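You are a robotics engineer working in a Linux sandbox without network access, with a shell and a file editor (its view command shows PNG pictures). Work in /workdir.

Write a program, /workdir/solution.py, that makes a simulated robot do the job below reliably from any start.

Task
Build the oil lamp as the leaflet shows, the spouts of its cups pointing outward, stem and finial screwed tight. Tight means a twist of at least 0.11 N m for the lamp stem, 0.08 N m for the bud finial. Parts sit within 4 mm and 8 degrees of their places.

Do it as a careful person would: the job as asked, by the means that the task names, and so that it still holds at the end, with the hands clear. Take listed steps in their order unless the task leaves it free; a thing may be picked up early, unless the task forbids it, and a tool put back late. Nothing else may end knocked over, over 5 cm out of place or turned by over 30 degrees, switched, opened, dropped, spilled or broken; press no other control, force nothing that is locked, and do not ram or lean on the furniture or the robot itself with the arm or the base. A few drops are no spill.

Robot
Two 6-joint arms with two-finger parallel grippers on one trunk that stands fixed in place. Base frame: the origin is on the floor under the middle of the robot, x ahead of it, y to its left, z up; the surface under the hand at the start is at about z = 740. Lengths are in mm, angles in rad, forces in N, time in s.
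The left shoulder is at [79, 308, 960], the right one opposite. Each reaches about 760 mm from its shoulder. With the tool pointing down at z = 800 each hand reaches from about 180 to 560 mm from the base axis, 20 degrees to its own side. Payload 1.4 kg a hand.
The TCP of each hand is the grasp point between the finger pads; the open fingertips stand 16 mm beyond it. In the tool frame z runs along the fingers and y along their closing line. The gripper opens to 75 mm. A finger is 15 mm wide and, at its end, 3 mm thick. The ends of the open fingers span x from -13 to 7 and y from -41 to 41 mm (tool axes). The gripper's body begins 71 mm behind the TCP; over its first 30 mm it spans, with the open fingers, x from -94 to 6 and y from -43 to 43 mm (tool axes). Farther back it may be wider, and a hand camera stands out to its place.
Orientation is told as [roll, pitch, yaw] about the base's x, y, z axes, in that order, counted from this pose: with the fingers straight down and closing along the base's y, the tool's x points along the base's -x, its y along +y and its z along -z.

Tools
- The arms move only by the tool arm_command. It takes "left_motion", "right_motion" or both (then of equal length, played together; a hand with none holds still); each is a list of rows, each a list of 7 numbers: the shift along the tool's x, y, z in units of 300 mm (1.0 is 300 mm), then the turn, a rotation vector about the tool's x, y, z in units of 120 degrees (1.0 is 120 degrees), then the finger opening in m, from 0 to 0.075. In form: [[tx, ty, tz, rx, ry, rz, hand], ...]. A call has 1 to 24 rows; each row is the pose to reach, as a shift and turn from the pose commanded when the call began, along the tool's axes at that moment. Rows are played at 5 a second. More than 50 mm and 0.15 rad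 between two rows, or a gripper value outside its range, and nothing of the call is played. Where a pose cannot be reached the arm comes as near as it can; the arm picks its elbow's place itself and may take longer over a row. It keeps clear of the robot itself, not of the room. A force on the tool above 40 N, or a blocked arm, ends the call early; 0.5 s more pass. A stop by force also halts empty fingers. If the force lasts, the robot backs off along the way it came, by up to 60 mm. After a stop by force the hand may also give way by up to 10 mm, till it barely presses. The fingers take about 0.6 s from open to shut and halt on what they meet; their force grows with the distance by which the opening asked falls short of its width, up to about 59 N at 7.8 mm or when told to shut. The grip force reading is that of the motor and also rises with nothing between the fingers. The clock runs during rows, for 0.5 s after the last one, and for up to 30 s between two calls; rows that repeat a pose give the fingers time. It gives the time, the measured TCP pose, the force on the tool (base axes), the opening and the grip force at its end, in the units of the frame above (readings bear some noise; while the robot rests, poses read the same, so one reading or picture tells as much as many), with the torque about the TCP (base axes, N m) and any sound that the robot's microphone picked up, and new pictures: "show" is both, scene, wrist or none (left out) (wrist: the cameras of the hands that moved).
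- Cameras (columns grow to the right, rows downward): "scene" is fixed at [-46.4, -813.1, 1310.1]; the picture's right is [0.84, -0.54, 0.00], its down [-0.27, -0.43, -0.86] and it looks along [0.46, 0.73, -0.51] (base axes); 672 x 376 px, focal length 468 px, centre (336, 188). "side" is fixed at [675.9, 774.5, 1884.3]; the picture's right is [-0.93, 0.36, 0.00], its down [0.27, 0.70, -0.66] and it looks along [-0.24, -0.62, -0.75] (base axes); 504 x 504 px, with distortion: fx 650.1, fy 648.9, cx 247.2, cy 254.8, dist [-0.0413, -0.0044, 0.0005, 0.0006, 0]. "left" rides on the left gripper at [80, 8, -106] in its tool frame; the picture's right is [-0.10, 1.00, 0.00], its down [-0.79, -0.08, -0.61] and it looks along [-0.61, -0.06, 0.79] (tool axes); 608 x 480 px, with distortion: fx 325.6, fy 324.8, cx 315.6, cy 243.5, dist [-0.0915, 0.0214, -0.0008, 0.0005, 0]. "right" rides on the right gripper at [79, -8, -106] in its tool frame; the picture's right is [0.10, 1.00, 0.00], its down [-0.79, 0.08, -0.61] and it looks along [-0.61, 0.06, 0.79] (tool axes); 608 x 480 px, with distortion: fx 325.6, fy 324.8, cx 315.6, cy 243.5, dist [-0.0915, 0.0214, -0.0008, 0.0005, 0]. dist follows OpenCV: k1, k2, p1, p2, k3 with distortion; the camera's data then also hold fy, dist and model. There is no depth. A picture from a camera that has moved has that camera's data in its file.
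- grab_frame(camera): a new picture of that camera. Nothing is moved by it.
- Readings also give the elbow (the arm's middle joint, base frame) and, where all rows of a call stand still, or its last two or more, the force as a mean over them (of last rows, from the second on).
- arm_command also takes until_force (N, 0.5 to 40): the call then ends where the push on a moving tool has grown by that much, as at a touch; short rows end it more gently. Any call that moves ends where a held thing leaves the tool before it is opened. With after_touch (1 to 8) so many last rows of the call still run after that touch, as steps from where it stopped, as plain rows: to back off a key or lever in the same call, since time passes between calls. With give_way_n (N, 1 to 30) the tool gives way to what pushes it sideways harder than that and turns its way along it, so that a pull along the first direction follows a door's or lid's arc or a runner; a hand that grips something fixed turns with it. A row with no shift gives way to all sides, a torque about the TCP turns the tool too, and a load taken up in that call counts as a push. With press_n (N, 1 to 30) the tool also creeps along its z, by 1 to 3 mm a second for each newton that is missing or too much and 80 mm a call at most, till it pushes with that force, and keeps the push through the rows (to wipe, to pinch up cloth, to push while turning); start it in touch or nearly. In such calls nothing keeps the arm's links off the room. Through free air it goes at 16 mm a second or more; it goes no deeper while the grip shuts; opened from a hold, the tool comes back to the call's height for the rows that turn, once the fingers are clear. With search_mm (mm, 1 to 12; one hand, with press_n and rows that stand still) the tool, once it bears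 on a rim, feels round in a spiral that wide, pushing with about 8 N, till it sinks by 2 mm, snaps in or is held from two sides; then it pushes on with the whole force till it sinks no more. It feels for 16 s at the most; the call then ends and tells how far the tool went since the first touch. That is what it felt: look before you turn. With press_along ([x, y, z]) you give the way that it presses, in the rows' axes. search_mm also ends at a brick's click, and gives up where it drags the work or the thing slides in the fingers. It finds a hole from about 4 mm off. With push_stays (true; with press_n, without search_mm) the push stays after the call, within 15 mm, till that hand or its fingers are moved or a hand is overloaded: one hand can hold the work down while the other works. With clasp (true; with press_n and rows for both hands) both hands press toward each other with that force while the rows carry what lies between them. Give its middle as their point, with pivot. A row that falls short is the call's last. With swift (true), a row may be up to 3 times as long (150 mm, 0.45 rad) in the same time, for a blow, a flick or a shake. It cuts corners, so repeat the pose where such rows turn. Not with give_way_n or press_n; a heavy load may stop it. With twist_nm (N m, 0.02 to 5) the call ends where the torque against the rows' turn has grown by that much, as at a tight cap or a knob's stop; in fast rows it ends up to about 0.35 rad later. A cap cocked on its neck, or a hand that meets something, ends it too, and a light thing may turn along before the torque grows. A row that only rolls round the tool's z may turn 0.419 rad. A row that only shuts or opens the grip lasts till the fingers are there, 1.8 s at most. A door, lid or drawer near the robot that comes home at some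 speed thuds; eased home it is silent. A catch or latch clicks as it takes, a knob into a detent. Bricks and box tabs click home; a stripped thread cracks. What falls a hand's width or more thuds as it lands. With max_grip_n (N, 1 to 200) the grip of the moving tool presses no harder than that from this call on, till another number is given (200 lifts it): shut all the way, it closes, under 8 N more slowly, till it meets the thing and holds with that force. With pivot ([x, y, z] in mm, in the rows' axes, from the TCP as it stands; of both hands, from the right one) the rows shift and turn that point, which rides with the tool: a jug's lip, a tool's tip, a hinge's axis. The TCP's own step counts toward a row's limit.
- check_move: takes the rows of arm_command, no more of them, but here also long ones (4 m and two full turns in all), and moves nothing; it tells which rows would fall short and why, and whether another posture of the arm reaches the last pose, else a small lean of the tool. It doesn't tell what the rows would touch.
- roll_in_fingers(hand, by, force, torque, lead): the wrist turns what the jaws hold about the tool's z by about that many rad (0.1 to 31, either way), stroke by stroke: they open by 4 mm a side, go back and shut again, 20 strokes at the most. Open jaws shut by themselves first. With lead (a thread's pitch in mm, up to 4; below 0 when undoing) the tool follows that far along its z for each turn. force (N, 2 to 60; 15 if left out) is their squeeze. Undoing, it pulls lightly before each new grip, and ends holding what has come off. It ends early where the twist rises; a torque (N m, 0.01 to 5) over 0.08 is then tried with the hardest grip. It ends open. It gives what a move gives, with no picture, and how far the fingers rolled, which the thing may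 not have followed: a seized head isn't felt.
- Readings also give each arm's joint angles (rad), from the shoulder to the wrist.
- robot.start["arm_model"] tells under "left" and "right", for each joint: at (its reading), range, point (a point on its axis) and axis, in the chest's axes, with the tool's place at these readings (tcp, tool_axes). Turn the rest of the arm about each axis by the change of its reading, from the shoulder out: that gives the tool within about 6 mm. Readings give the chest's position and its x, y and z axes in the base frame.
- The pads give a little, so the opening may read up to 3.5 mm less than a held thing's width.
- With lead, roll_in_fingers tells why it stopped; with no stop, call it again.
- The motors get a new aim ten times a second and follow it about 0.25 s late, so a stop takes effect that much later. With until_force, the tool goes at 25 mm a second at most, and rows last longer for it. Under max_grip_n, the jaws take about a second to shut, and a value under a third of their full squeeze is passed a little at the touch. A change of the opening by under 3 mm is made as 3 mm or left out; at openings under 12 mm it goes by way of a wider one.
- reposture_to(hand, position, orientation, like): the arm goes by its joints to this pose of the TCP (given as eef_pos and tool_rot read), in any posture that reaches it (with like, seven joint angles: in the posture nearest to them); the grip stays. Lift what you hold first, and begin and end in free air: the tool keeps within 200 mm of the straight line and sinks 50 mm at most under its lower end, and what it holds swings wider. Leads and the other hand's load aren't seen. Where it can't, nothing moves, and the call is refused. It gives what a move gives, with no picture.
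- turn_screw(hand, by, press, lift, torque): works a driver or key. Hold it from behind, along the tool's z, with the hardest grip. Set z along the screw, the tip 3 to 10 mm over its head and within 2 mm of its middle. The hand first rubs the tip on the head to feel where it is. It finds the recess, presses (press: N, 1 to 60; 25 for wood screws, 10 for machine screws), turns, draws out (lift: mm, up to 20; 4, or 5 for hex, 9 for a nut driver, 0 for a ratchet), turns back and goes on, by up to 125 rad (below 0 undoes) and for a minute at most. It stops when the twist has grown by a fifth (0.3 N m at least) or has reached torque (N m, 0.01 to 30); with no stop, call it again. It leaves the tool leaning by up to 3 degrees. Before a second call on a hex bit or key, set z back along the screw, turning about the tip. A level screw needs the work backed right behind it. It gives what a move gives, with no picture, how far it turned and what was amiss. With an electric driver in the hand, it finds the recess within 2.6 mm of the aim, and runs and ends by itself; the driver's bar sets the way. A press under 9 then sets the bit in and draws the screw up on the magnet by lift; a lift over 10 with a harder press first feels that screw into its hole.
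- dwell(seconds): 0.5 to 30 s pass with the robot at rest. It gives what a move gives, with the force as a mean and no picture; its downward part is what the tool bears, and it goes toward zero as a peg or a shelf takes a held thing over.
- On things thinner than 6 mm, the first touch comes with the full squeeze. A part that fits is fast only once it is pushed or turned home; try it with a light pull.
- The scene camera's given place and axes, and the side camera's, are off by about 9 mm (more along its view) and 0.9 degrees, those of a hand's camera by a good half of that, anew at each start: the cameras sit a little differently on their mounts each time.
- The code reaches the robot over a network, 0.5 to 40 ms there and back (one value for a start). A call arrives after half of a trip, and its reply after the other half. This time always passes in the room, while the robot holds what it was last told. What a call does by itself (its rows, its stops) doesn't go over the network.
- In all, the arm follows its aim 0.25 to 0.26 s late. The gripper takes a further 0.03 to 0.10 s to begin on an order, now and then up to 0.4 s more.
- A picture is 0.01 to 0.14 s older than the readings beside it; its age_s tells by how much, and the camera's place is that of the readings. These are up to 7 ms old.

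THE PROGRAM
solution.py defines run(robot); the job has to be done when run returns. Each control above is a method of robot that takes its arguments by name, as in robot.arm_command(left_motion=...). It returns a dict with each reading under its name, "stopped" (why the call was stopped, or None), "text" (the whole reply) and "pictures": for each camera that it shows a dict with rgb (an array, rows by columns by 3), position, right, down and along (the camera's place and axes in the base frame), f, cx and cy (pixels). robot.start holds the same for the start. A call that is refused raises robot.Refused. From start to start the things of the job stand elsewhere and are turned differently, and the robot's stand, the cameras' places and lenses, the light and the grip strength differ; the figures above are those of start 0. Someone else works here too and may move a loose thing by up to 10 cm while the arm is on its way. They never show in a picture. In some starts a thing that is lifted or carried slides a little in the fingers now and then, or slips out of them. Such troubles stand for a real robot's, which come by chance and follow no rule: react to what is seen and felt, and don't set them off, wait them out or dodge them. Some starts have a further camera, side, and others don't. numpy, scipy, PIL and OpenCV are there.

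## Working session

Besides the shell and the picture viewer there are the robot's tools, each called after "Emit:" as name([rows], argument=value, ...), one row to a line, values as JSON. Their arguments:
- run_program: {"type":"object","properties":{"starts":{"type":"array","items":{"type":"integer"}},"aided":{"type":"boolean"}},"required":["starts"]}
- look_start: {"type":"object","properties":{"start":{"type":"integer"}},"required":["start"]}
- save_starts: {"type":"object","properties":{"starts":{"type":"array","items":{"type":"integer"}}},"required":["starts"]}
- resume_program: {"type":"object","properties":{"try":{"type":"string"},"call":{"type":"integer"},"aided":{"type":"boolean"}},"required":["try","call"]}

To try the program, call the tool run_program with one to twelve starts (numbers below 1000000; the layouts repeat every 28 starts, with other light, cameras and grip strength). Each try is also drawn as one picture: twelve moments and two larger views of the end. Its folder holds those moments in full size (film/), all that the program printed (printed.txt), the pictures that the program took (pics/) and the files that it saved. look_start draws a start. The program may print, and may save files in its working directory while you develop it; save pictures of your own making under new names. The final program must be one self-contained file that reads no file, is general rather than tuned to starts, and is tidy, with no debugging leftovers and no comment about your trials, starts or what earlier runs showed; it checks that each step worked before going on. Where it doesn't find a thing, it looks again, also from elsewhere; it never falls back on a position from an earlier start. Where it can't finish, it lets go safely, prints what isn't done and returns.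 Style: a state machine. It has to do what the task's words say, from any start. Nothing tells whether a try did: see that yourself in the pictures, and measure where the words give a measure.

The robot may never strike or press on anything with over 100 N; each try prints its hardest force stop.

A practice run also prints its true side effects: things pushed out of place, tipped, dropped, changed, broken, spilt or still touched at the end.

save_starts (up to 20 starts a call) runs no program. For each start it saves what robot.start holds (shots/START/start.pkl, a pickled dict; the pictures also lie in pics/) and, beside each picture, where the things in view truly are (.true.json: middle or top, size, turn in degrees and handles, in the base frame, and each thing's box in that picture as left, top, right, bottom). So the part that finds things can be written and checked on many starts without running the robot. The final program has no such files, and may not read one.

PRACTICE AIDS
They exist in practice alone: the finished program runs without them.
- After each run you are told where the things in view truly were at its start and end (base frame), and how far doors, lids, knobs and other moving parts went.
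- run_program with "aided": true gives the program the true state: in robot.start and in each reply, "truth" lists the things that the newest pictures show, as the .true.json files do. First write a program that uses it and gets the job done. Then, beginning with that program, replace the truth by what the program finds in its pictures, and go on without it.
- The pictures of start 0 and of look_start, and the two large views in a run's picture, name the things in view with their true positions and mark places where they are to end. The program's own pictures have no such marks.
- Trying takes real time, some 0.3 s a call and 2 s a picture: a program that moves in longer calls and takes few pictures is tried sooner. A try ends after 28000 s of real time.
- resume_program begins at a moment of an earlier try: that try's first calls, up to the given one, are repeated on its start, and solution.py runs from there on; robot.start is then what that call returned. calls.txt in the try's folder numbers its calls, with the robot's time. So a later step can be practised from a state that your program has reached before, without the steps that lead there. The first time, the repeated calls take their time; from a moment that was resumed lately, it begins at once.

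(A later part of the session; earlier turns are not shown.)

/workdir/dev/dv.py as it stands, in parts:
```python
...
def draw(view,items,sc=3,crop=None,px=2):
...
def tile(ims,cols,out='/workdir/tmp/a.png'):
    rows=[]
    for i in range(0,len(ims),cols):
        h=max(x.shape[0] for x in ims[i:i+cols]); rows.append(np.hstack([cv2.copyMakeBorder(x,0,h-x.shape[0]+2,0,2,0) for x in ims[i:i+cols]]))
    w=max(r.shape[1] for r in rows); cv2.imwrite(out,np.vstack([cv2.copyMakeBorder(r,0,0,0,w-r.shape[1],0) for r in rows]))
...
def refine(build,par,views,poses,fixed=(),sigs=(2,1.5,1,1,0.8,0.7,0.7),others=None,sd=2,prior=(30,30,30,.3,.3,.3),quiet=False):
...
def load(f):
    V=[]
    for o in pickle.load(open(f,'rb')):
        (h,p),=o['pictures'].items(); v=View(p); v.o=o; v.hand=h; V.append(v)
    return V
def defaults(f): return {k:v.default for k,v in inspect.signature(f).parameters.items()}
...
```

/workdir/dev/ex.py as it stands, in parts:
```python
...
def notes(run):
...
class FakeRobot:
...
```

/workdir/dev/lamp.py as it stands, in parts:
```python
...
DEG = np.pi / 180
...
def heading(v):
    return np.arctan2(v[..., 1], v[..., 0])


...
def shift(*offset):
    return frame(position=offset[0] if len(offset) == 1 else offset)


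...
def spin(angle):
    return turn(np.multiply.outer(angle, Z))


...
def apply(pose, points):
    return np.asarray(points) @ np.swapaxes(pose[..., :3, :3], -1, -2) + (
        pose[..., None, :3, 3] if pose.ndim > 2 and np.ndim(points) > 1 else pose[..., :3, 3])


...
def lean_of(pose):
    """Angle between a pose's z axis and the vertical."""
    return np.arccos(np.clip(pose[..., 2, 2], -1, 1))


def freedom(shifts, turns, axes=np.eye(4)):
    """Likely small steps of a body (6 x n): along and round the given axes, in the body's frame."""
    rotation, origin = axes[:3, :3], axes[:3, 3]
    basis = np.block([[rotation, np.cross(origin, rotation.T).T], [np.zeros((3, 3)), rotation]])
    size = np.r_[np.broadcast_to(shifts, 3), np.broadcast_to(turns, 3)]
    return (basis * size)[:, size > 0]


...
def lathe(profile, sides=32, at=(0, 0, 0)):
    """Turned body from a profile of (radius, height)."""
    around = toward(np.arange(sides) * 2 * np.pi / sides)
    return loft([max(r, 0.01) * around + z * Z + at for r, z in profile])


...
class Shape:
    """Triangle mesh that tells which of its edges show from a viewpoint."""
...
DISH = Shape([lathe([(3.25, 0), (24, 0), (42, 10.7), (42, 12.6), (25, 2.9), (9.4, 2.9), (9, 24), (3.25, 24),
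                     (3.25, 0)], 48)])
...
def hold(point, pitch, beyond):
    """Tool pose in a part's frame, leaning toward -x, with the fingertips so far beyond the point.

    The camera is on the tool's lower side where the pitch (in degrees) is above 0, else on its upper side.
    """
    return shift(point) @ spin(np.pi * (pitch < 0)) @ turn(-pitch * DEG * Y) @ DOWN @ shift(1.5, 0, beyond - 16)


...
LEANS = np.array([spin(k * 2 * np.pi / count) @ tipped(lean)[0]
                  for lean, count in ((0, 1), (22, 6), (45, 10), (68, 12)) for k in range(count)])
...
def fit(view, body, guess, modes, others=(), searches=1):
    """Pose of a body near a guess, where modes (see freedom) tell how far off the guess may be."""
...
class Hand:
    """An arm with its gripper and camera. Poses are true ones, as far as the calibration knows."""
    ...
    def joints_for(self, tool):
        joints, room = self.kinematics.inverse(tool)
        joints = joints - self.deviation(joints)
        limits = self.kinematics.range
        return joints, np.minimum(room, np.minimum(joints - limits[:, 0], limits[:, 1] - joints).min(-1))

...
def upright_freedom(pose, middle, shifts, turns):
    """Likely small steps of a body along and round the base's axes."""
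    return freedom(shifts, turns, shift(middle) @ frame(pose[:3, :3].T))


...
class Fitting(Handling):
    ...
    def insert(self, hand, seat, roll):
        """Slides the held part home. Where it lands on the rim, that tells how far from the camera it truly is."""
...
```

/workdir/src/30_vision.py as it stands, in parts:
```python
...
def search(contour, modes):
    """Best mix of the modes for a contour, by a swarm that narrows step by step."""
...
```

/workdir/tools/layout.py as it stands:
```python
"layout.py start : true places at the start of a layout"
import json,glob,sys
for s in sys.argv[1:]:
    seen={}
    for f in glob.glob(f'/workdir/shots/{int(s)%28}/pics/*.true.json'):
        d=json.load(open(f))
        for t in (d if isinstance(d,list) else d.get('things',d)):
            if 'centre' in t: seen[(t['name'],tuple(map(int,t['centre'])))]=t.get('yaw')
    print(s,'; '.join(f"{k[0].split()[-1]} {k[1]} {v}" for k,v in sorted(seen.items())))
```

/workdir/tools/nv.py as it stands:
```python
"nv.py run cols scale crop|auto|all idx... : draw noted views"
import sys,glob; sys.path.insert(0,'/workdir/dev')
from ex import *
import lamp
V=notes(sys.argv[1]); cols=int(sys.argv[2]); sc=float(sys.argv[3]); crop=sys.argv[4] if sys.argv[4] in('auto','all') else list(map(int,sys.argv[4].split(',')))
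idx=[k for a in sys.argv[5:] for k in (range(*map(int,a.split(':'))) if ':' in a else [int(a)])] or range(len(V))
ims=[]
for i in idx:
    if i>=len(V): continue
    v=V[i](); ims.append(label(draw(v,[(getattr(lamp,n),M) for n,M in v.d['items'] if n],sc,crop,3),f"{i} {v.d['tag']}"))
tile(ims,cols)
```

View /workdir/tmp/a.png

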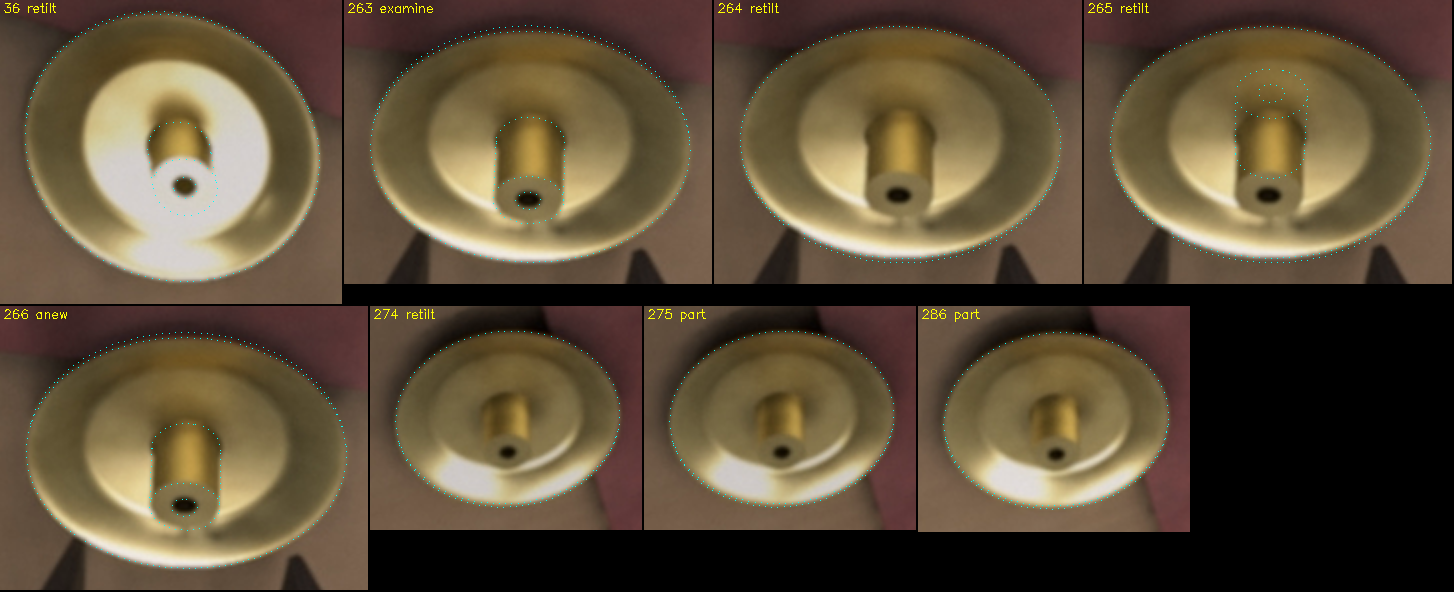

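```bash
cd /workdir && sed -n 60,200p dev/ex.py | grep -n "def notes" -A22; cat src/30_vision.py | sed -n 95,231p
```

```text
41:def notes(run):
42-    import glob
43-    f=open((glob.glob(f'/workdir/runs/{run}*')+glob.glob(f'/workdir/mock/{run}'))[0]+'/notes.pkl','rb'); out=[]
44-    def mk(d):
45-        v=View({**d['pic'],'rgb':cv2.imdecode(d['pic']['jpg'],1)},d['pose']); v.tool=d['tool']; v.joints=d['joints']; v.opening=d['opening']; v.last_row=345; v.blockers=[(finger_shape(v.opening),v.tool)]; v.d=d; return v
46-    while True:
47-        try: d=pickle.load(f)
48-        except EOFError: return out
49-        out.append(lambda d=d: mk(d))
50-def bench27(robot,cls):
51-    now=robot.start; robot.start=pickle.load(open('/workdir/shots/27/start.pkl','rb')); w=cls(robot); robot.start=now
52-    for h in w.hands: h.reply=now; h.aim=h.joints; h.asked=h.reading('opening') if h.reading('gripper_force')<8 else 0
53-    w.hands[0].errors,p,_,_=pickle.load(open('/workdir/tmp/cal27.pkl','rb')); w.away={w.hands[1]}; w.hands=w.hands[:1]
54-    b=w.bench; b.lamp=Part(BASES,base_pose(p)); b.board=shift(p[0]-10,p[1],749)@spin(p[2]); w.site=Site(p,p)
55-    b.fitted=[Part(ARMS,shift(19.5,0,HUB_TOP)@turn(2*DEG*Y))]
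56-    b.loose=[Part(ARMS,b.board@M) for M in RACK_SEATS[1:]]
57-    def put(k,x,y,az=0,lean=0): b.loose.append(Part(k,k.resting(spin(az*DEG)@turn(Y*lean*DEG),np.array([x-5,y-2,749.]))))
58-    put(COLLARS,239,289); put(STEMS,237,44,129.7,92.7); put(FINIALS,418,-39,30,90); put(DISHES,434,-201)
59-    for x,y,a in((328,-64,114),(386,-342,20),(240,-226,-63),(501,88,64),(246,-39,-84)): put(CUPS,x,y,a)
60-    b.clutter=np.array([[560+h*.45,y,740+h] for y in range(-250,250,10) for h in range(0,300,10)],float)
61-    return w
62-class FakeRobot:
63-    def __init__(s,start): s.start=start
    _, labels, stats, _ = cv2.connectedComponentsWithStats(mask.astype(np.uint8))
    return [labels == k + 1 for k in np.argsort(-stats[1:, 4]) if stats[k + 1, 4] >= least]


class Contour:
    """The edges that a view should show of a shape, or of a rigid group of (shape, pose), and those it does show."""

    def __init__(self, view, body, pose, others=(), spacing=3):
        self.view, self.local = view, inv(view.pose) @ pose
        members = [(body, np.eye(4))] if isinstance(body, Shape) else body
        eye = inv(self.local)[:3, 3]
        outlines = [(place, *shape.outline(apply(inv(place), eye), spacing / view.focal[0])) for shape, place in members]
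        points = np.concatenate([apply(place, points) for place, points, _, _ in outlines])
        along = np.concatenate([along @ place[:3, :3].T for place, _, along, _ in outlines])
        outward = np.concatenate([outward @ place[:3, :3].T for place, _, _, outward in outlines])
        seen = apply(self.local, points)
        keep = (seen[:, 2] > 20) & view.inside(view.pixels(seen))
        for shape, place in [*members, *((other, inv(pose) @ place) for other, place in [*view.blockers, *others])]:
            back = inv(place)
            keep[keep] = ~shape.hides(apply(back, eye), apply(back, points[keep]))
        if len(members) == 1: self.src = (members[0][0].src[0][keep], members[0][0].src[1][keep])  #DEV
        self.points, self.seen = points[keep], seen[keep]
        self.pixels = view.pixels(self.seen)
        self.normals = unit(self.motion(along[keep])) @ [[0, -1], [1, 0]]
        side = (self.motion(outward[keep]) * self.normals).sum(1)
        self.normals[side < 0] *= -1
        self.rim = (side != 0) & members[0][0].brass

    def __len__(self):
        return len(self.points)

    def motion(self, directions):
        return (self.view.pixels(self.seen + 0.01 * directions @ self.local[:3, :3].T) - self.pixels) / 0.01

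    def jacobian(self):
        """Pixels across the edge for each unit of a small step of the shape."""
        slide = np.stack([(self.motion(axis) * self.normals).sum(1) for axis in (X, Y, Z)], 1)
        return np.c_[slide, np.cross(self.points, slide)]

    def edges(self, reach):
        """Offsets and weights of the picture's edges across the contour; brass ending counts most."""
        offsets = np.arange(-reach - 0.5, reach + 0.75, 0.5)
        grid = self.pixels[:, None] + offsets[:, None] * self.normals[:, None]
        sideways = (self.normals @ [[0, 1], [-1, 0]])[:, None]
        values = sum(cv2.remap(self.view.features, (grid + k * sideways).astype(np.float32), None,
                               cv2.INTER_LINEAR, borderMode=cv2.BORDER_REPLICATE) for k in (-1.2, 0, 1.2)) / 3
        slope = values[:, 2:] - values[:, :-2]
        fading = np.maximum(-slope[..., 3], 0) * self.rim[:, None]
        strength = np.hypot(norm(slope[..., :3]), fading)
        a, b, c, fading = strength[:, :-2], strength[:, 1:-1], strength[:, 2:], fading[:, 1:-1]
        peak = (b > a) & (b >= c)
        offsets = offsets[2:-2] + 0.25 * peak * (a - c) / np.minimum(a - 2 * b + c, -1e-6)
        plain = np.where(self.rim[:, None], 0.6, 1)
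        weights = peak * b * b / (b * b + 100) * (plain + (1 - plain) * fading ** 2 / (fading ** 2 + 64))
        best = np.argsort(-weights, 1)[:, :max(4, int(0.8 * reach))]
        return np.take_along_axis(offsets, best, 1), np.take_along_axis(weights, best, 1)


def nearest_edges(offsets, weights, guess, blur):
    """Expected offset of each contour point, and how far it can be trusted."""
    likely = weights * np.exp(-0.5 * ((offsets - guess[:, None]) / blur) ** 2)
    total = likely.sum(1)
    trust = total / (total + 0.15) * np.minimum(2 * likely.max(1) + 0.2, 1)
    return (likely * offsets).sum(1) / (total + 1e-9), 0.3 * trust / blur ** 2


def agreement(offsets, weights, guess=0, blur=0.8):
    return (weights * np.exp(-0.5 * ((offsets - np.reshape(guess, (-1, 1))) / blur) ** 2)).max(1)


def search(contour, modes):
    """Best mix of the modes for a contour, by a swarm that narrows step by step."""
    effect = contour.jacobian() @ modes
    reach = float(np.clip(np.ceil(2.5 * norm(effect).max()), 5, 45))
    offsets, weights = (part.astype(np.float32) for part in contour.edges(reach))
    grid = np.arange(-reach, reach + 0.1, 0.25, dtype=np.float32)
    rows = np.arange(len(effect), dtype=np.int32) * len(grid)
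    size = modes.shape[1]
    shake = np.linalg.cholesky(np.linalg.inv(effect.T @ effect / len(effect) + 4 * np.eye(size)))
    swarm = RNG.normal(size=(min(3000, 40 * 3 ** size), size))
    for blur, keep, children in ((2.0, 80, 10), (1.4, 50, 10), (1.0, 25, 14), (0.8, 8, 25), (0.7, 1, 0)):
        table = (weights[..., None] * np.exp(-0.5 * ((offsets[..., None] - grid) / blur) ** 2)).max(1)
        table[:, [0, -1]] = 0
        for spread in (0.5, 0.35):
            moved = swarm.astype(np.float32) @ effect.T.astype(np.float32)
            cells = np.clip((moved + reach) * 4 + 0.5, 0, len(grid) - 1).astype(np.int32) + rows
            merit = table.ravel()[cells].mean(1) - 0.004 * (swarm ** 2).sum(1)
            swarm = swarm[np.argsort(-merit)[:keep]]
            jitter = RNG.normal(size=(len(swarm) * children, size)) @ shake.T * blur * spread
            swarm = np.concatenate([swarm, np.repeat(swarm, children, 0) + jitter])
    return swarm[0]


def fit(view, body, guess, modes, others=(), searches=1):
    """Pose of a body near a guess, where modes (see freedom) tell how far off the guess may be."""
    mix = np.zeros(modes.shape[1])
    for attempt in range(searches):
        contour = Contour(view, body, guess @ nudge(modes @ mix), others, 4)
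        if len(contour) >= 10:
            mix += search(contour, modes / 2 ** attempt) / 2 ** attempt
    for blur in (1.2, 0.9, 0.7):
        contour = Contour(view, body, guess @ nudge(modes @ mix), others)
        if len(contour) < 10:
            return Fit(guess, 0.0, np.zeros((6, 6)), 0)
        offsets, weights = contour.edges(4)
        jacobian = contour.jacobian()
        effect, change = jacobian @ modes, np.zeros(len(mix))
        for _ in range(6):
            wanted, trust = nearest_edges(offsets, weights, effect @ change, blur)
            change = np.linalg.solve((effect.T * trust) @ effect + np.eye(len(mix)), effect.T @ (trust * wanted) - mix)
        mix += change
    score = agreement(offsets, weights, effect @ change).mean()
    return Fit(guess @ nudge(modes @ mix), score, (jacobian.T * trust) @ jacobian, len(contour))



def overlay(view, points, spacing, poses, evidence, blob):
    """Slides the outline of points, in each pose, to where it covers the most evidence round a blob.

    Gives the poses, moved level, and the evidence that each covers.
    """
    middles = apply(poses, points.mean(0))
    cell = 1.25 * spacing * view.focal[0] / apply(inv(view.pose), middles[0])[2]
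    pixels, centres = view.project(apply(poses, points)), view.project(middles)
    reach = int(abs(pixels - centres[:, None]).max() / cell) + 1
    field = np.pad(cv2.resize(evidence, None, fx=1 / cell, fy=1 / cell, interpolation=cv2.INTER_AREA), reach + 2)
    left, top, width, height = (np.array(cv2.boundingRect(blob.astype(np.uint8))) / cell).astype(int)
    field = field[top:top + height + 2 * reach + 5, left:left + width + 2 * reach + 5]
    moved, merits = [], []
    for pose, middle, cells in zip(poses, middles, np.round((pixels - centres[:, None]) / cell).astype(int) + reach):
        outline = np.zeros((2 * reach + 1,) * 2, np.float32)
        outline[cells[:, 1], cells[:, 0]] = 1
        _, merit, _, place = cv2.minMaxLoc(cv2.matchTemplate(field, outline, cv2.TM_CCORR))
        moved.append(shift(view.on_plane((np.add(place, [left, top]) - 1.5) * cell, middle[2])[0] - middle) @ pose)
        merits.append(merit * cell ** 2)
    return np.array(moved), np.array(merits)
```

```bash
cd /workdir && grep -n "finial" runs/043_start94/out.txt | cut -c1-200 | head -12; grep -n "arm was blocked" -B14 -A12 runs/043_start94/out.txt | cut -c1-200; grep "board" runs/043_start94/out.txt | tail -1; python tools/layout.py 10
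```

```text
53:17s part#24 finial 0.49 [615.67 -55.88 758.68] 90.23 79.74 656.85
88:28s part#42 finial 0.19 [306.69  80.99 752.3 ] 90.15 56.79 233.03
752:107s plan finial [615.67 -55.88 758.68] right False 0.00 4.73 5.74 0.45 0.26
755:107s examine#282 finial 0.00 [-1.36 9.64 -0.45][2.89 0.23 0.07]
756:pick: the finial is not where it was
774:111s part#291 finial 0.51 [675.05 -48.71 750.29] 90.39 93.19 599.13
778:113s plan finial [675.05 -48.71 750.29] left True 0.00 inf inf 0.46 0.00
779:plan: no hand can take the finial as it lies
797:117s part#301 finial 0.48 [676.58 -52.19 751.03] 90.43 87.90 635.41
801:119s plan finial [676.58 -52.19 751.03] left True 0.00 inf inf 0.46 0.00
802:plan: no hand can take the finial as it lies
822:123s part#312 finial 0.42 [676.48 -53.16 750.91] 90.03 109.99 640.76
402-57s   miss [-0.3  -0.17] 0.00 10.53
403-58s sight#140 0.50 0.52 [-0.24 1.16 -0.95][ 0.42 -0.56 164.99] [3.3, 5.4, 0.5]
404-58s lamp#141 0.50 1372 [ 0.41 -1.25 0.59][-0.19 0.08 0.06]
405-58s fitted#142 collar 0 0.53 210 [ 0.19 0.93 -0.59][0.06 0.26 0.26]
406-58s STATE choose
407-58s STATE plan
408-60s plan stem [381.48 228.79 759.44] right False 0.00 2.02 0.00 0.02 0.00
409-60s STATE pick
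410-60s     moving [1.  0.27 0.29][ 0.01 -0.04 -0.04]
411-60s examine#143 stem 0.45 [-9.11 -6.25 0.93][-0.39 1.13 0.29]
412-62s anew#144 stem 0.32 [389.32 243.28 762.1 ] 87.08
413-62s refind#145 stem 0.45 169 [0.35 0.11 0.31][-0.13 -0.2 -0.06]
414-62s at grasp [-0.82 0.3  0.5 ][-0.33 -0.3  0.24] [-4.0, -7.6, 0.8]
415-62s grip 22.10
416:pick: stopped in row 7 (right hand): the arm was blocked; the commanded pose is now the measured one
417-62s STATE recover
418-62s     moving [ 0.98 -0.06 0.13][-0.13 0.2 -0.27]
419-63s lamp#146 0.53 1083 [ 0.4  0.92 -0.31][ 0.1 -0.06 -0.04]
420-64s lamp#147 0.53 1067 [-0.65 1.2 -0.34][-0.17 -0.08 0.25]
421-64s fitted#148 collar 0 0.61 174 [0.05 0.54 0.21][0.16 0.07 0.02]
422-64s STATE lay_down
423-66s set down stem right [ 424.76 -333.7   749.  ] 0.00 0.20 66
424-67s     moving [-1.43 0.78 -0.1 ][-0.16 -0.2 -0.08]
425-67s held#149 0.55 0.56 164 [ 1.31 0.08 -2.27][-0.03 0.74 -0.15]
426-67s down [-0.87 -2.62 -2.22][-0.01 -0.29 -0.23] [-4.0, 1.8, 0.7]
427-67s examine#150 stem 0.54 [-4.85 0.49 0.83][0.75 0.05 0.03]
428-68s anew#151 stem 0.55 [ 427.49 -339.73  792.89] 0.90
27s board [458.09 -65.02 749. ][ 0.  0.  -2.83] [709.23 34.41 740. ][-0.45 24.  2.13]
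10 finial (623, -33, 760) 94.0; arm (504, 116, 780) 0.0; arm (504, 158, 780) 0.0; arm (504, 200, 780) 0.0; arm (504, 242, 780) 0.0; arm (504, 284, 780) 0.0; stem (424, 215, 761) 82.0; collar (329, 92, 757) -2.0; cup (313, -19, 762) -145.0; cup (322, -148, 762) -23.0; cup (359, -331, 762) 126.0; cup (432, -166, 762) -129.0; cup (641, -137, 753) -152.0; base (475, -50, 805) -90.0; board (465, -50, 762) -90.0; dish (581, -300, 761) -97.0
```

```bash
cd /workdir && sed -n 60,75p dev/ex.py; sed -n 745,800p runs/043_start94/out.txt | cut -c1-170 | grep -v "moving\|board"; grep errors runs/043_start94/out.txt; python tools/nv.py 043_start94 3 0.8 all 24 282 291
```

```text
class Rig:
    def __init__(s,h,B,shape,H,name,seat):
        s.h,s.B,s.shape,s.H,s.name,s.seat=h,B,shape,H,name,seat; s.extra=[]
    def see(s,tag=None,hs=.4):
        h=s.h; v=h.look(); o=[(sh,s.B@M) for sh,M in s.extra]
        f=fit(v,BASE,s.B,freedom(2,[.3*DEG,.3*DEG,1.5*DEG],shift(0,0,70)),[(s.shape,v.tool@s.H)]+o); s.B=f.pose
        g=fit(v,s.shape,v.tool@s.H,freedom(hs,1*DEG),[(BASE,s.B)]+o); s.H=inv(v.tool)@g.pose
        e=step_of(inv(s.B@s.seat)@g.pose)
        if tag: keep(v,tag,items=[(s.name,g.pose),('BASE',s.B)]); print(f'  {tag} sc {f.score:.2f} {g.score:.2f} rel',e[:3],e[3:]/DEG,'H',s.H[:3,3],'B',s.B[:3,3],round(heading(s.B[:3,0])/DEG,1))
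        return e
    def goal(s,d,yaw=0): return s.B@s.seat@shift(d)@spin(yaw*DEG)@inv(s.H)
def tipjac(h,tip):
    q=h.joints; T0=h.tool; J=h.kinematics.jacobian(q+h.deviation(q)); w=T0[:3,:3]@J[3:]; v=T0[:3,:3]@J[:3]+np.cross(w.T,tip-T0[:3,3]).T
    return v,w
BREAK=np.array([.007,.026,.016,.0125,.011,.0125])
def align(g,tip,depth,off=(0,0),tol=.45,yaw=True,n=8,say=True):
104s sight#278 0.53 0.40 [-0.04 0.55 39.29][ 0.24 -0.14 -14.62] [0.0, -0.6, -2.0]
104s   miss [-0.25 -0.24] 0.00 6.50
105s sight#279 0.51 0.40 [ 0.02 0.65 -0.92][ 0.47 -0.65 -14.86] [3.9, 3.5, 1.3]
105s lamp#280 0.51 1214 [ 0.76 0.16 -0.04][-0.13 -0.11 -0.02]
105s fitted#281 dish 0 0.50 258 [-0.01 0.34 -0.41][ 0.06 -0.09 0.01]
105s STATE choose
105s STATE plan
107s plan finial [615.67 -55.88 758.68] right False 0.00 4.73 5.74 0.45 0.26
107s STATE pick
107s examine#282 finial 0.00 [-1.36 9.64 -0.45][2.89 0.23 0.07]
pick: the finial is not where it was
107s STATE recover
109s lamp#283 0.45 1671 [ 1.1 -1.12 -0.08][-0.22 -0.06 -0.4 ]
110s lamp#284 0.45 1729 [-2.21 0.4  0.56][ 0.07 -0.14 0.4 ]
110s fitted#285 cup 2 0.52 90 [ 0.02 0.26 -0.54][0.2 1.4 0.25]
110s spout [ 0.   -5.84 -7.59 -6.81]
110s fitted#286 cup 3 0.51 141 [-0.06 -0.19 0.15][ 0.31 0.37 -0.27]
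110s spout [  0.   -23.28 -28.91 -26.66]
111s fitted#287 cup 4 0.60 187 [ 1.02 1.38 -0.13][-0.48 1.01 -0.17]
111s spout [  0.   -38.74 -32.16 -35.84]
111s fitted#288 cup 1 0.51 89 [0.11 0.1 0.17][-0.22 0.71 0.12]
111s spout [  0.    -9.19 -11.9   -3.67]
111s fitted#289 cup 0 0.55 138 [0.32 0.23 0.27][-0.54 0.01 0.67]
111s spout [  0.   -27.48 -32.39 -29.09]
111s fitted#290 dish 0 0.41 200 [-0.04 0.32 -0.42][-0.56 0.69 0.03]
111s STATE choose
111s STATE search
111s part#291 finial 0.51 [675.05 -48.71 750.29] 90.39 93.19 599.13
111s explored#292 right 1045.56 324.88 0 [0, 0, 0, 0, 0, 0]
111s STATE choose
111s STATE plan
113s plan finial [675.05 -48.71 750.29] left True 0.00 inf inf 0.46 0.00
plan: no hand can take the finial as it lies
113s STATE recover
114s lamp#293 0.44 1663 [ 2.22 -0.18 -0.57][-0.02 0.07 -0.35]
116s lamp#294 0.45 1705 [-2.18 0.38 0.4 ][ 0.  -0.05 0.27]
116s fitted#295 cup 2 0.51 92 [ 0.01 0.22 -0.46][0.14 1.05 0.06]
116s spout [  0.    -8.56 -17.88  -7.63]
116s fitted#296 cup 3 0.52 139 [-0.1 -0.14 0.1 ][ 0.26 0.49 -0.06]
116s spout [  0.   -19.95 -26.75 -27.29]
116s fitted#297 cup 4 0.59 188 [ 1.11 1.5 -0.03][-0.44 1.11 -0.01]
116s spout [  0.   -43.76 -33.4  -37.63]
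116s fitted#298 cup 1 0.52 84 [ 0.16 -0.91 -0.34][ 0.24 0.67 -0.37]
116s spout [  0.    -9.09 -17.52  -7.44]
116s fitted#299 cup 0 0.55 138 [0.34 0.25 0.37][-0.53 0.15 0.56]
116s spout [  0.   -25.68 -30.22 -26.78]
116s fitted#300 dish 0 0.42 199 [ 0.01 0.25 -0.46][-0.69 0.73 0.04]
116s STATE choose
116s STATE search
117s part#301 finial 0.48 [676.58 -52.19 751.03] 90.43 87.90 635.41
117s explored#302 right 737.78 566.29 1 [0, 0, 0, 0, 0, 0]
117s STATE choose
117s STATE plan
6s errors right [-0.0, 0.72, 0.42, 4.43, -1.29, -2.65] [ 0.78 0.53 -6.07][-0.2  0.22 -0.44] [-0.01 -0.02 -0.02 -0.  ] [453.26 -45.33   1.09]
13s errors left [3.08, -1.11, 0.38, -2.45, 2.38, 1.13] [-2.17 -0.47 0.83][-0.18 0.15 -0.03] [ 0.07  0.    0.06 -0.03] [468.07 -65.51  -2.83]
```

View /workdir/tmp/a.png

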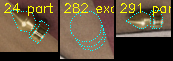

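```bash
cd /workdir && cat tools/nv.py; python tools/nv.py 043_start94 3 0.8 0,0,608,480 24 282 291
```

```text
"nv.py run cols scale crop|auto|all idx... : draw noted views"
import sys,glob; sys.path.insert(0,'/workdir/dev')
from ex import *
import lamp
V=notes(sys.argv[1]); cols=int(sys.argv[2]); sc=float(sys.argv[3]); crop=sys.argv[4] if sys.argv[4] in('auto','all') else list(map(int,sys.argv[4].split(',')))
idx=[k for a in sys.argv[5:] for k in (range(*map(int,a.split(':'))) if ':' in a else [int(a)])] or range(len(V))
ims=[]
for i in idx:
    if i>=len(V): continue
    v=V[i](); ims.append(label(draw(v,[(getattr(lamp,n),M) for n,M in v.d['items'] if n],sc,crop,3),f"{i} {v.d['tag']}"))
tile(ims,cols)
```

View /workdir/tmp/a.png

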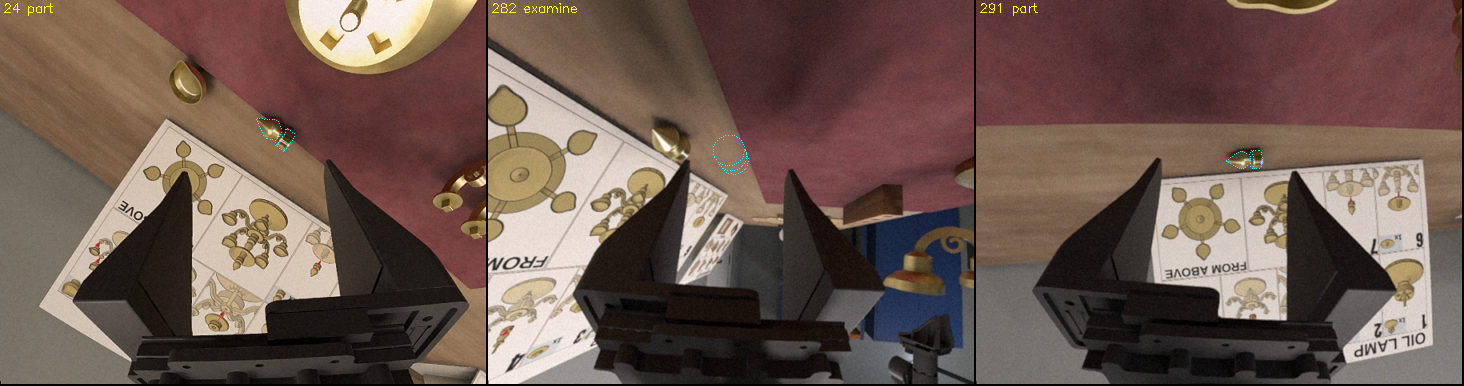

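```bash
cd /workdir && sed -n 62,72p dev/ex.py >/dev/null; grep -n "class FakeRobot" -A14 dev/ex.py; cat > tmp/t.py <<'E'
import sys,pickle; sys.path.insert(0,'dev')
from ex import *
np.set_printoptions(precision=2,suppress=True,linewidth=200)
r=FakeRobot(pickle.load(open('shots/10/start.pkl','rb')))
h=Hand(r,'right')
print(h.kinematics.links,h.kinematics.wrist,h.kinematics.points[:2],h.kinematics.offset)
for p in (0,20,30,36,43,48,55,62,70):
  row=[]
  for sw in (0,15,30,45,60,90):
    best=0
    R=np.arange(400,800,2.)
    T=shift(h.shoulder+R[:,None]*X+[0,0,751])@spin(sw*DEG)@hold((0,0,0),p,6.5)
    ok=h.joints_for(T)[1]>0.03
    row.append(R[ok].max() if ok.any() else 0)
  print(p,row)
V=notes('043_start94'); v=V[291](); M=v.d['items'][0][1]; print(M)
E
python tmp/t.py
```

```text
121:class FakeRobot:
122-    def __init__(s,start): s.start=start
123-def survey(s,run='030'):
124-    st,D=pickle.load(open(f'/workdir/runs/{run}_start{s}/survey.pkl','rb')); R=FakeRobot(st); H={n:Hand(R,n) for n in('left','right')}; V=[]
125-    for d in D:
126-        v=H[d['hand']].view_of({**d['pic'],'rgb':cv2.imdecode(d['pic']['rgb'],1)}); v.truth=d['truth']; v.hand=H[d['hand']]; V.append(v)
127-    return R,H,V
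128-def compare(w,s):
129-    import truth
130-    T=truth.things(s%28); L=list(w.bench.loose); key={'arm':'lamp arm','cup':'oil cup','collar':'locking collar','dish':'top dish','stem':'lamp stem','finial':'bud finial'}
131-    for p in sorted(L,key=lambda p:p.kind.name):
132-        t=min((t for t in T if t['name']==key[p.kind.name]),key=lambda t:norm(p.middle-t['centre']),default=None)
133-        if t: print('CMP',p.kind.name,f'{p.merit:.2f}',p.middle.round(),'off',(p.middle-t['centre']).round(),'lean',round(lean_of(p.pose)/DEG),t['tilt'],'yaw',round(heading(p.pose[:3,0])/DEG),t['yaw'])
134-    print('CMP missing',[w.missing(k) for k in LEAFLET_ORDER],'board',place_of(w.bench.board)/[1,1,DEG],'base',w.places[-1]/[1,1,DEG],[t['centre'] for t in T if 'base' in t['name']])
135-def verdict(robot):
[264.01 252.29  73.96] [ -44.     -0.02 -166.38] [[  59.9 -300.1  919.1]
 [  77.3 -290.2  960. ]] 20.019240744843447
0 [np.float64(488.0), np.float64(490.0), np.float64(494.0), np.float64(500.0), np.float64(508.0), np.float64(528.0)]
20 [np.float64(576.0), np.float64(574.0), np.float64(570.0), np.float64(562.0), np.float64(552.0), np.float64(528.0)]
30 [np.float64(620.0), np.float64(616.0), np.float64(608.0), np.float64(592.0), np.float64(572.0), np.float64(524.0)]
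36 [np.float64(644.0), np.float64(640.0), np.float64(628.0), np.float64(610.0), np.float64(584.0), np.float64(520.0)]
43 [np.float64(672.0), np.float64(666.0), np.float64(652.0), np.float64(628.0), np.float64(596.0), np.float64(512.0)]
48 [np.float64(690.0), np.float64(684.0), np.float64(668.0), np.float64(642.0), np.float64(604.0), np.float64(506.0)]
55 [np.float64(712.0), np.float64(706.0), np.float64(688.0), np.float64(658.0), np.float64(614.0), np.float64(492.0)]
62 [np.float64(730.0), np.float64(724.0), np.float64(706.0), np.float64(674.0), np.float64(624.0), 0]
70 [np.float64(746.0), np.float64(740.0), np.float64(720.0), np.float64(686.0), np.float64(636.0), 0]
[[ -0.     1.     0.03 674.45]
 [  0.01   0.03  -1.   -27.22]
 [ -1.    -0.    -0.01 750.44]
 [  0.     0.     0.     1.  ]]
```

```bash
cd /workdir && cat dev/dv.py | head -50; cat > tmp/t.py <<'E'
import sys,pickle; sys.path.insert(0,'dev')
from ex import *
np.set_printoptions(precision=2,suppress=True,linewidth=200)
V=notes('043_start106'); ims=[]
M0=V[263]().d['items'][0][1]
for i in (36,263,274):
    v=V[i](); res=[]
    mid=apply(v.d['items'][0][1],DISH.centre) if i!=274 else np.array([424,-291,753.])
    for g in shift(mid-apply(LEANS[:7],DISH.centre))@LEANS[:7]:
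        f=fit(v,DISH,g,upright_freedom(g,DISH.centre,4,.15),[],2); res.append(f)
        print(i,round(f.score,2),f.count,apply(f.pose,DISH.centre),round(lean_of(f.pose)/DEG,1),round(heading(f.pose[:3,2])/DEG))
    f=max(res,key=lambda f:f.score); ims.append(draw(v,[(DISH,f.pose)],3,'auto',3))
tile(ims,3)
E
python tmp/t.py
```

```text
import sys,pickle,inspect,os,time,json
sys.path.insert(0,'/workdir/tools')
from lamp import *
np.set_printoptions(precision=2,suppress=True,linewidth=200)
COL=[(255,255,0),(0,255,0),(255,0,255),(255,80,0),(0,160,255)]
def draw(view,items,sc=3,crop=None,px=2):
    im=cv2.resize(view.rgb[:,:,::-1],None,fx=sc,fy=sc,interpolation=cv2.INTER_CUBIC); U=[]
    for k,(shape,M) in enumerate(items):
        uv=Contour(view,shape,M,[o for j,o in enumerate(items) if j!=k],px).pixels; U.append(uv)
        for u in (uv+0.5)*sc-0.5: im[int(round(u[1])),int(round(u[0]))]=COL[k%5]
    if isinstance(crop,str):
        u=U[0] if crop=='auto' else np.concatenate(U)
        crop=[*np.maximum(u.min(0)-12,0).astype(int),*(u.max(0)+12).astype(int)] if len(u) else None
    if crop is not None: im=im[int(crop[1]*sc):int(crop[3]*sc),int(crop[0]*sc):int(crop[2]*sc)]
    return im
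def label(im,t):
    im=im.copy(); cv2.putText(im,str(t),(3,12),0,0.42,(0,255,255)); return im
def tile(ims,cols,out='/workdir/tmp/a.png'):
    rows=[]
    for i in range(0,len(ims),cols):
        h=max(x.shape[0] for x in ims[i:i+cols]); rows.append(np.hstack([cv2.copyMakeBorder(x,0,h-x.shape[0]+2,0,2,0) for x in ims[i:i+cols]]))
    w=max(r.shape[1] for r in rows); cv2.imwrite(out,np.vstack([cv2.copyMakeBorder(r,0,0,0,w-r.shape[1],0) for r in rows]))
def slab(view,M,x0,x1,z0,z1,sc=8,face=True,y=0,gain=1.0):
    if face: M=M@spin(heading(apply(inv(M),view.pose[:3,3]))+np.pi/2)
    A,B=np.meshgrid(np.arange(x0,x1,1/sc),np.arange(z1,z0,-1/sc))
    uv=view.project(apply(M,np.stack([A,0*A+y,B],-1)))
    im=np.clip(cv2.remap(view.rgb[:,:,::-1],uv.astype(np.float32),None,cv2.INTER_CUBIC)*float(gain),0,255).astype(np.uint8)
    for x in range(int(np.ceil(x0/5))*5,int(x1),5):
        for z in range(int(np.ceil(z0/5))*5,int(z1),5):
            cv2.circle(im,(int((x-x0)*sc),int((z1-z)*sc)),1,(255,255,0) if x%10==0 and z%10==0 else (255,0,0),-1)
            if x==int(np.ceil(x0/5))*5 and z%10==0: cv2.putText(im,str(z),(0,int((z1-z)*sc)+4),0,0.4,(0,255,255))
        if x%10==0: cv2.putText(im,str(x),(int((x-x0)*sc)-8,im.shape[0]-4),0,0.4,(0,255,255))
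    return im
def refine(build,par,views,poses,fixed=(),sigs=(2,1.5,1,1,0.8,0.7,0.7),others=None,sd=2,prior=(30,30,30,.3,.3,.3),quiet=False):
    par=dict(par); names=[k for k in par if k not in fixed]; poses=list(poses); p0=np.array([par[k] for k in names],float); m=len(names)
    for sig in sigs:
        S=build(**par); dS=[build(**{**par,k:par[k]+0.01}) for k in names]
        dV=np.array([(d.points-S.points)/0.01 for d in dS]); dL=np.array([(d.lines-S.lines)/0.01 for d in dS]); rows=[]
        for i,(v,M) in enumerate(zip(views,poses)):
            c=Contour(v,S,M,others[i] if others else (),2); k,u=c.src
            seg=np.zeros((m,len(k),2,3)); seg[:,k>=0]=dV[:,S.edges[k[k>=0]]]
            if (k<0).any(): seg[:,k<0]=dL[:,-1-k[k<0]]
            dP=seg[:,:,0]*(1-u[:,None])+seg[:,:,1]*u[:,None]; J=c.jacobian()
            rows.append((np.c_[(dP*J[None,:,:3]).sum(2).T,J],*c.edges(2.5*sig+2)))
        x=np.zeros(m+6*len(views)); cur=np.array([par[k] for k in names],float)
        for it in range(5):
            A=np.diag(np.r_[np.ones(m)/sd**2,np.tile(1/np.array(prior,float)**2,len(views))]); b=np.zeros(len(x)); b[:m]=(p0-cur)/sd**2; sc=[]
            for i,(J,pos,w) in enumerate(rows):
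                ix=np.r_[:m,m+6*i:m+6*i+6]; r=J@x[ix]; d,k=nearest_edges(pos,w,r,sig)
                A[np.ix_(ix,ix)]+=(J.T*k)@J; b[ix]+=J.T@(k*d); sc.append(agreement(pos,w,r).mean())
36 0.51 226 [ 424.91 -291.52  753.16] 8.6 -85
36 0.51 220 [ 426.27 -291.16  752.82] 8.5 -84
36 0.28 171 [ 423.77 -288.22  749.13] 5.1 84
36 0.29 155 [ 422.51 -286.98  749.55] 10.4 104
36 0.44 221 [ 424.93 -292.77  748.53] 7.4 -64
36 0.51 224 [ 424.84 -291.58  753.31] 8.7 -85
36 0.51 224 [ 425.01 -291.6   753.43] 8.8 -84
263 0.4 275 [ 424.36 -291.55  750.84] 8.8 -70
263 0.41 276 [ 424.34 -291.74  750.79] 9.0 -68
263 0.21 279 [ 425.56 -292.11  759.79] 4.0 78
263 0.24 285 [ 424.9  -290.81  758.98] 2.3 -130
263 0.38 277 [ 424.74 -291.01  751.94] 8.3 -91
263 0.4 275 [ 424.63 -290.72  753.06] 8.1 -83
263 0.41 275 [ 424.36 -291.66  750.83] 8.8 -70
274 0.47 190 [ 424.98 -291.54  751.77] 9.5 -90
274 0.48 190 [ 424.95 -291.56  751.86] 9.6 -89
274 0.46 192 [ 424.84 -291.82  752.03] 9.4 -87
274 0.48 190 [ 424.85 -290.96  751.2 ] 9.4 -90
274 0.48 193 [ 425.18 -291.55  751.69] 9.4 -90
274 0.48 192 [ 425.07 -291.52  751.71] 9.7 -89
274 0.48 192 [ 424.94 -291.48  751.79] 9.6 -90
```

View /workdir/tmp/a.png

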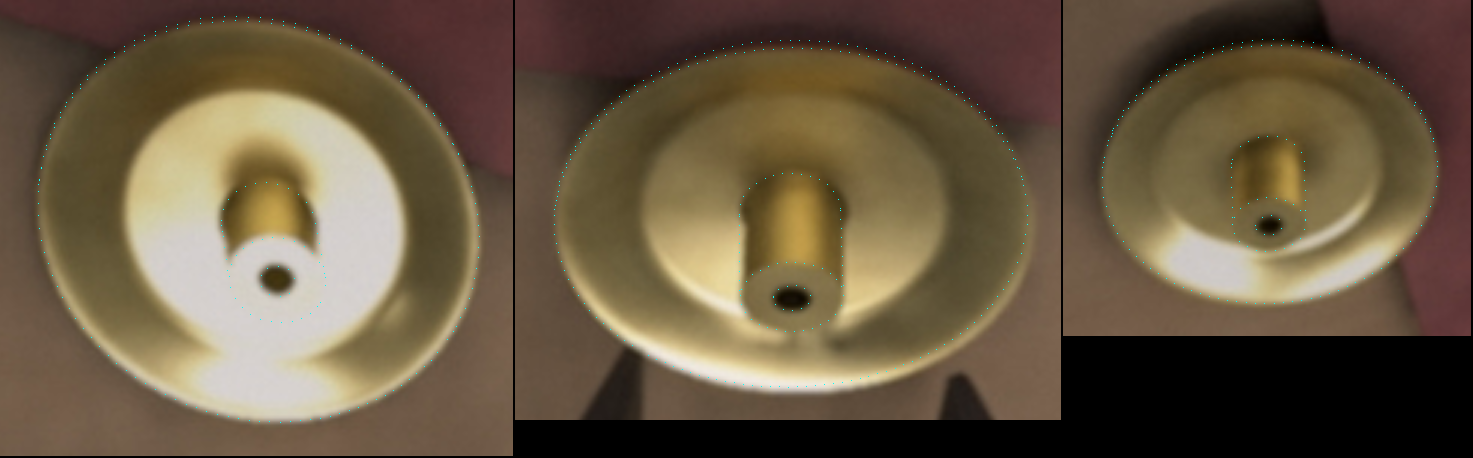

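```bash
cd /workdir && sed -n 50,62p dev/dv.py; sed -n 1,113p src/20_mesh.py
```

```text
                A[np.ix_(ix,ix)]+=(J.T*k)@J; b[ix]+=J.T@(k*d); sc.append(agreement(pos,w,r).mean())
            x=np.linalg.solve(A,b)
        for j,k in enumerate(names): par[k]=par[k]+x[j]
        poses=[M@nudge(x[m+6*i:m+6*i+6]) for i,M in enumerate(poses)]
    if not quiet: print('scores',np.array(sc)); print(', '.join(f'{k}={par[k]:.2f}' for k in par)); print('sd',np.sqrt(np.diag(np.linalg.inv(A)))[:m])
    return par,poses
def load(f):
    V=[]
    for o in pickle.load(open(f,'rb')):
        (h,p),=o['pictures'].items(); v=View(p); v.o=o; v.hand=h; V.append(v)
    return V
def defaults(f): return {k:v.default for k,v in inspect.signature(f).parameters.items()}
def seek(v,S,M,sh=6,tu=.04,others=()):
# ---------------------------------------------------------------------------------------------
# Meshes
# ---------------------------------------------------------------------------------------------

def loft(rings, cap=False):
    """Skin over rings of points that run counter-clockwise as seen from the last ring."""
    rings = np.asarray(rings, float)
    count, size = rings.shape[:2]
    i, j = np.mgrid[:count - 1, :size]
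    a, b = i * size + j, i * size + (j + 1) % size
    faces = [np.stack(corners, -1).reshape(-1, 3) for corners in ((a, b, b + size), (a, b + size, a + size))]
    if cap:
        k = np.arange(1, size - 1)
        faces += [np.c_[0 * k, k + 1, k], np.c_[0 * k, k, k + 1] + (count - 1) * size]
    return rings.reshape(-1, 3), np.concatenate(faces)


def lathe(profile, sides=32, at=(0, 0, 0)):
    """Turned body from a profile of (radius, height)."""
    around = toward(np.arange(sides) * 2 * np.pi / sides)
    return loft([max(r, 0.01) * around + z * Z + at for r, z in profile])


def rectangle(x0, x1, half_width, z):
    return np.array([[x0, -half_width, z], [x1, -half_width, z], [x1, half_width, z], [x0, half_width, z]])


def block(x0, x1, half_width, z0, z1):
    return loft([rectangle(x0, x1, half_width, z0), rectangle(x0, x1, half_width, z1)], cap=True)


def ribbon(path, thickness, width):
    """Bar of rectangular section along a path in the xz plane."""
    path = np.insert(np.asarray(path, float), 1, 0, axis=1)
    across = np.cross(unit(np.gradient(path, axis=0)), Y) * np.reshape(thickness, (-1, 1)) / 2
    side = Y * width / 2
    return loft(np.stack([path - across - side, path - across + side,
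                          path + across + side, path + across - side], 1), cap=True)


def thinned(points, spacing):
    return points[np.unique(np.round(points / spacing), axis=0, return_index=True)[1]]


class Shape:
    """Triangle mesh that tells which of its edges show from a viewpoint."""

    def __init__(self, meshes, lines=(), crease=55, brass=True):
        starts = np.cumsum([0] + [len(points) for points, _ in meshes])
        self.points = np.concatenate([points for points, _ in meshes])
        self.faces = np.concatenate([faces + start for (_, faces), start in zip(meshes, starts)])
        self.lines = np.array(lines, float).reshape(-1, 2, 3)
        self.brass = brass
        self.centre = (self.points.min(0) + self.points.max(0)) / 2
        self.radius = norm(self.points - self.centre).max()
        corners = self.points[self.faces]
        self.normals = unit(np.cross(corners[:, 1] - corners[:, 0], corners[:, 2] - corners[:, 0]))
        self.levels = (self.normals * corners[:, 0]).sum(1)
        edges = np.sort(np.stack([self.faces, np.roll(self.faces, -1, 1)], -1).reshape(-1, 2), 1)
        order = np.lexsort(edges.T)
        shared = np.flatnonzero((np.diff(edges[order], axis=0) == 0).all(1))
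        sides = np.c_[order[shared], order[shared + 1]] // 3
        bend = np.prod(self.normals[sides], axis=1).sum(1)
        bent = bend < 0.9999
        self.edges, self.sides = edges[order[shared[bent]]], sides[bent]
        self.sharp = bend[bent] < np.cos(crease * DEG)

    def scatter(self, spacing):
        """Points about that far apart all over the surface."""
        corners = self.points[self.faces]
        area = norm(np.cross(corners[:, 1] - corners[:, 0], corners[:, 2] - corners[:, 0]))
        faces = RNG.choice(len(area), int(4 * area.sum() / spacing ** 2), p=area / area.sum())
        points = np.r_[self.points, (RNG.dirichlet([1, 1, 1], len(faces))[..., None] * corners[faces]).sum(1)]
        return thinned(points, spacing)

    def skin(self):
        return self.scatter(4 if self.radius < 150 else 10)

    def fine_skin(self):
        return self.scatter(2)

    def outline(self, eye, spacing):
        """Points on silhouettes and creases, the edges' directions, and silhouettes' outward normals."""
        a, b = (self.normals @ eye > self.levels)[self.sides].T
        shown = np.flatnonzero((a != b) | (a & self.sharp))
        ends = np.concatenate([self.points[self.edges[shown]], self.lines])
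        outward = np.concatenate([self.normals[self.sides[shown]].sum(1) * (a != b)[shown, None],
                                  np.zeros((len(self.lines), 3))])
        along, ray = ends[:, 1] - ends[:, 0], ends.mean(1) - eye
        size = norm(np.cross(along, ray)) / (ray * ray).sum(1) / spacing
        total = np.cumsum(size)
        marks = np.arange(0.5, total[-1])
        i = np.searchsorted(total, marks)
        part = 1 - (total[i] - marks) / size[i]
        self.src = (np.r_[shown, -1 - np.arange(len(self.lines))][i], part)  #DEV
        return ends[i, 0] + along[i] * part[:, None], unit(along[i]), outward[i]

    def hides(self, eye, points, depth=0.35):
        """Which of the points lie behind the mesh."""
        hidden = norm(np.cross(unit(points - eye), self.centre - eye)) < self.radius
        if hidden.any():
            facing = self.normals @ eye > self.levels
            corners = (self.points[self.faces[facing]] - eye).astype(np.float32)
            rays = (points[hidden] - eye).astype(np.float32)
            hit = rays @ self.normals[facing].T.astype(np.float32) < (
                self.levels[facing] - self.normals[facing] @ eye - depth).astype(np.float32)
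            for i in range(3):
                hit &= rays @ np.cross(corners[:, i], corners[:, (i + 1) % 3]).T <= 0
            hidden[hidden] = hit.any(1)
        return hidden
```

```bash
cd /workdir && cat > tmp/dish.py <<'E'
import sys,pickle,glob,re; sys.path.insert(0,'dev')
from ex import *
views=[];poses=[]
for run in sorted(glob.glob('runs/04[23]_start*')):
    name=run.split('/')[1]
    idx=[int(m.group(2)) for l in open(run+'/out.txt') if (m:=re.search(r's (examine|refind|part)#(\d+) dish',l))]
    if not idx: continue
    V=notes(name)
    for i in idx[:3]:
        v=V[i](); M=v.d['items'][0][1]
        if lean_of(M)<0.5: views.append(v); poses.append(M)
print(len(views))
def build(r0=24,r1=42,z1=11.5,r2=41,z2=12.6,rf=25,zf=2.9,rh=9.4,rt=9,rb=3.25,h=24):
    return Shape([lathe([(rb,0),(r0,0),(r1,z1),(r2,z2),(rf,zf),(rh,zf),(rt,24),(rb,24),(rb,0)],48)],crease=CREASE)
old=[fit(v,DISH,M,freedom(1,.02),[],1).score for v,M in zip(views,poses)]; print('old',np.array(old),np.mean(old))
for CREASE in (55,25):
    par,P=refine(build,defaults(build),views,poses,fixed=('h','r0','r1'),prior=(3,3,3,.05,.05,.3))
    S=build(**par); new=[fit(v,S,M,freedom(1,.02),[],1).score for v,M in zip(views,P)]; print(np.mean(new))
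tile([draw(v,[(S,M)],3,'auto',3) for v,M in list(zip(views,P))[1:12:2]],3)
E
python tmp/dish.py
```

```text
31
old [0.59 0.43 0.36 0.64 0.54 0.5  0.49 0.43 0.44 0.42 0.39 0.6  0.65 0.5  0.44 0.61 0.58 0.53 0.52 0.4  0.53 0.59 0.59 0.57 0.58 0.49 0.61 0.55 0.61 0.57 0.54] 0.5251976238381165
scores [0.61 0.5  0.48 0.61 0.65 0.62 0.5  0.5  0.54 0.51 0.4  0.67 0.62 0.62 0.57 0.6  0.62 0.59 0.52 0.55 0.65 0.6  0.61 0.57 0.69 0.61 0.61 0.6  0.61 0.63 0.66]
r0=24.00, r1=42.00, z1=12.61, r2=42.20, z2=13.03, rf=25.01, zf=2.55, rh=9.71, rt=8.91, rb=3.06, h=24.00
sd [0.12 0.07 0.04 2.   0.1  0.04 0.03 0.04]
0.5857849765305481
scores [0.6  0.43 0.38 0.52 0.56 0.51 0.5  0.42 0.43 0.41 0.41 0.63 0.56 0.51 0.52 0.53 0.63 0.58 0.52 0.48 0.6  0.54 0.53 0.5  0.61 0.57 0.54 0.59 0.51 0.59 0.58]
r0=24.00, r1=42.00, z1=12.94, r2=42.05, z2=13.08, rf=27.42, zf=4.27, rh=9.92, rt=8.86, rb=3.05, h=24.00
sd [0.09 0.05 0.04 0.04 0.06 0.04 0.03 0.04]
0.5252353438892293
```

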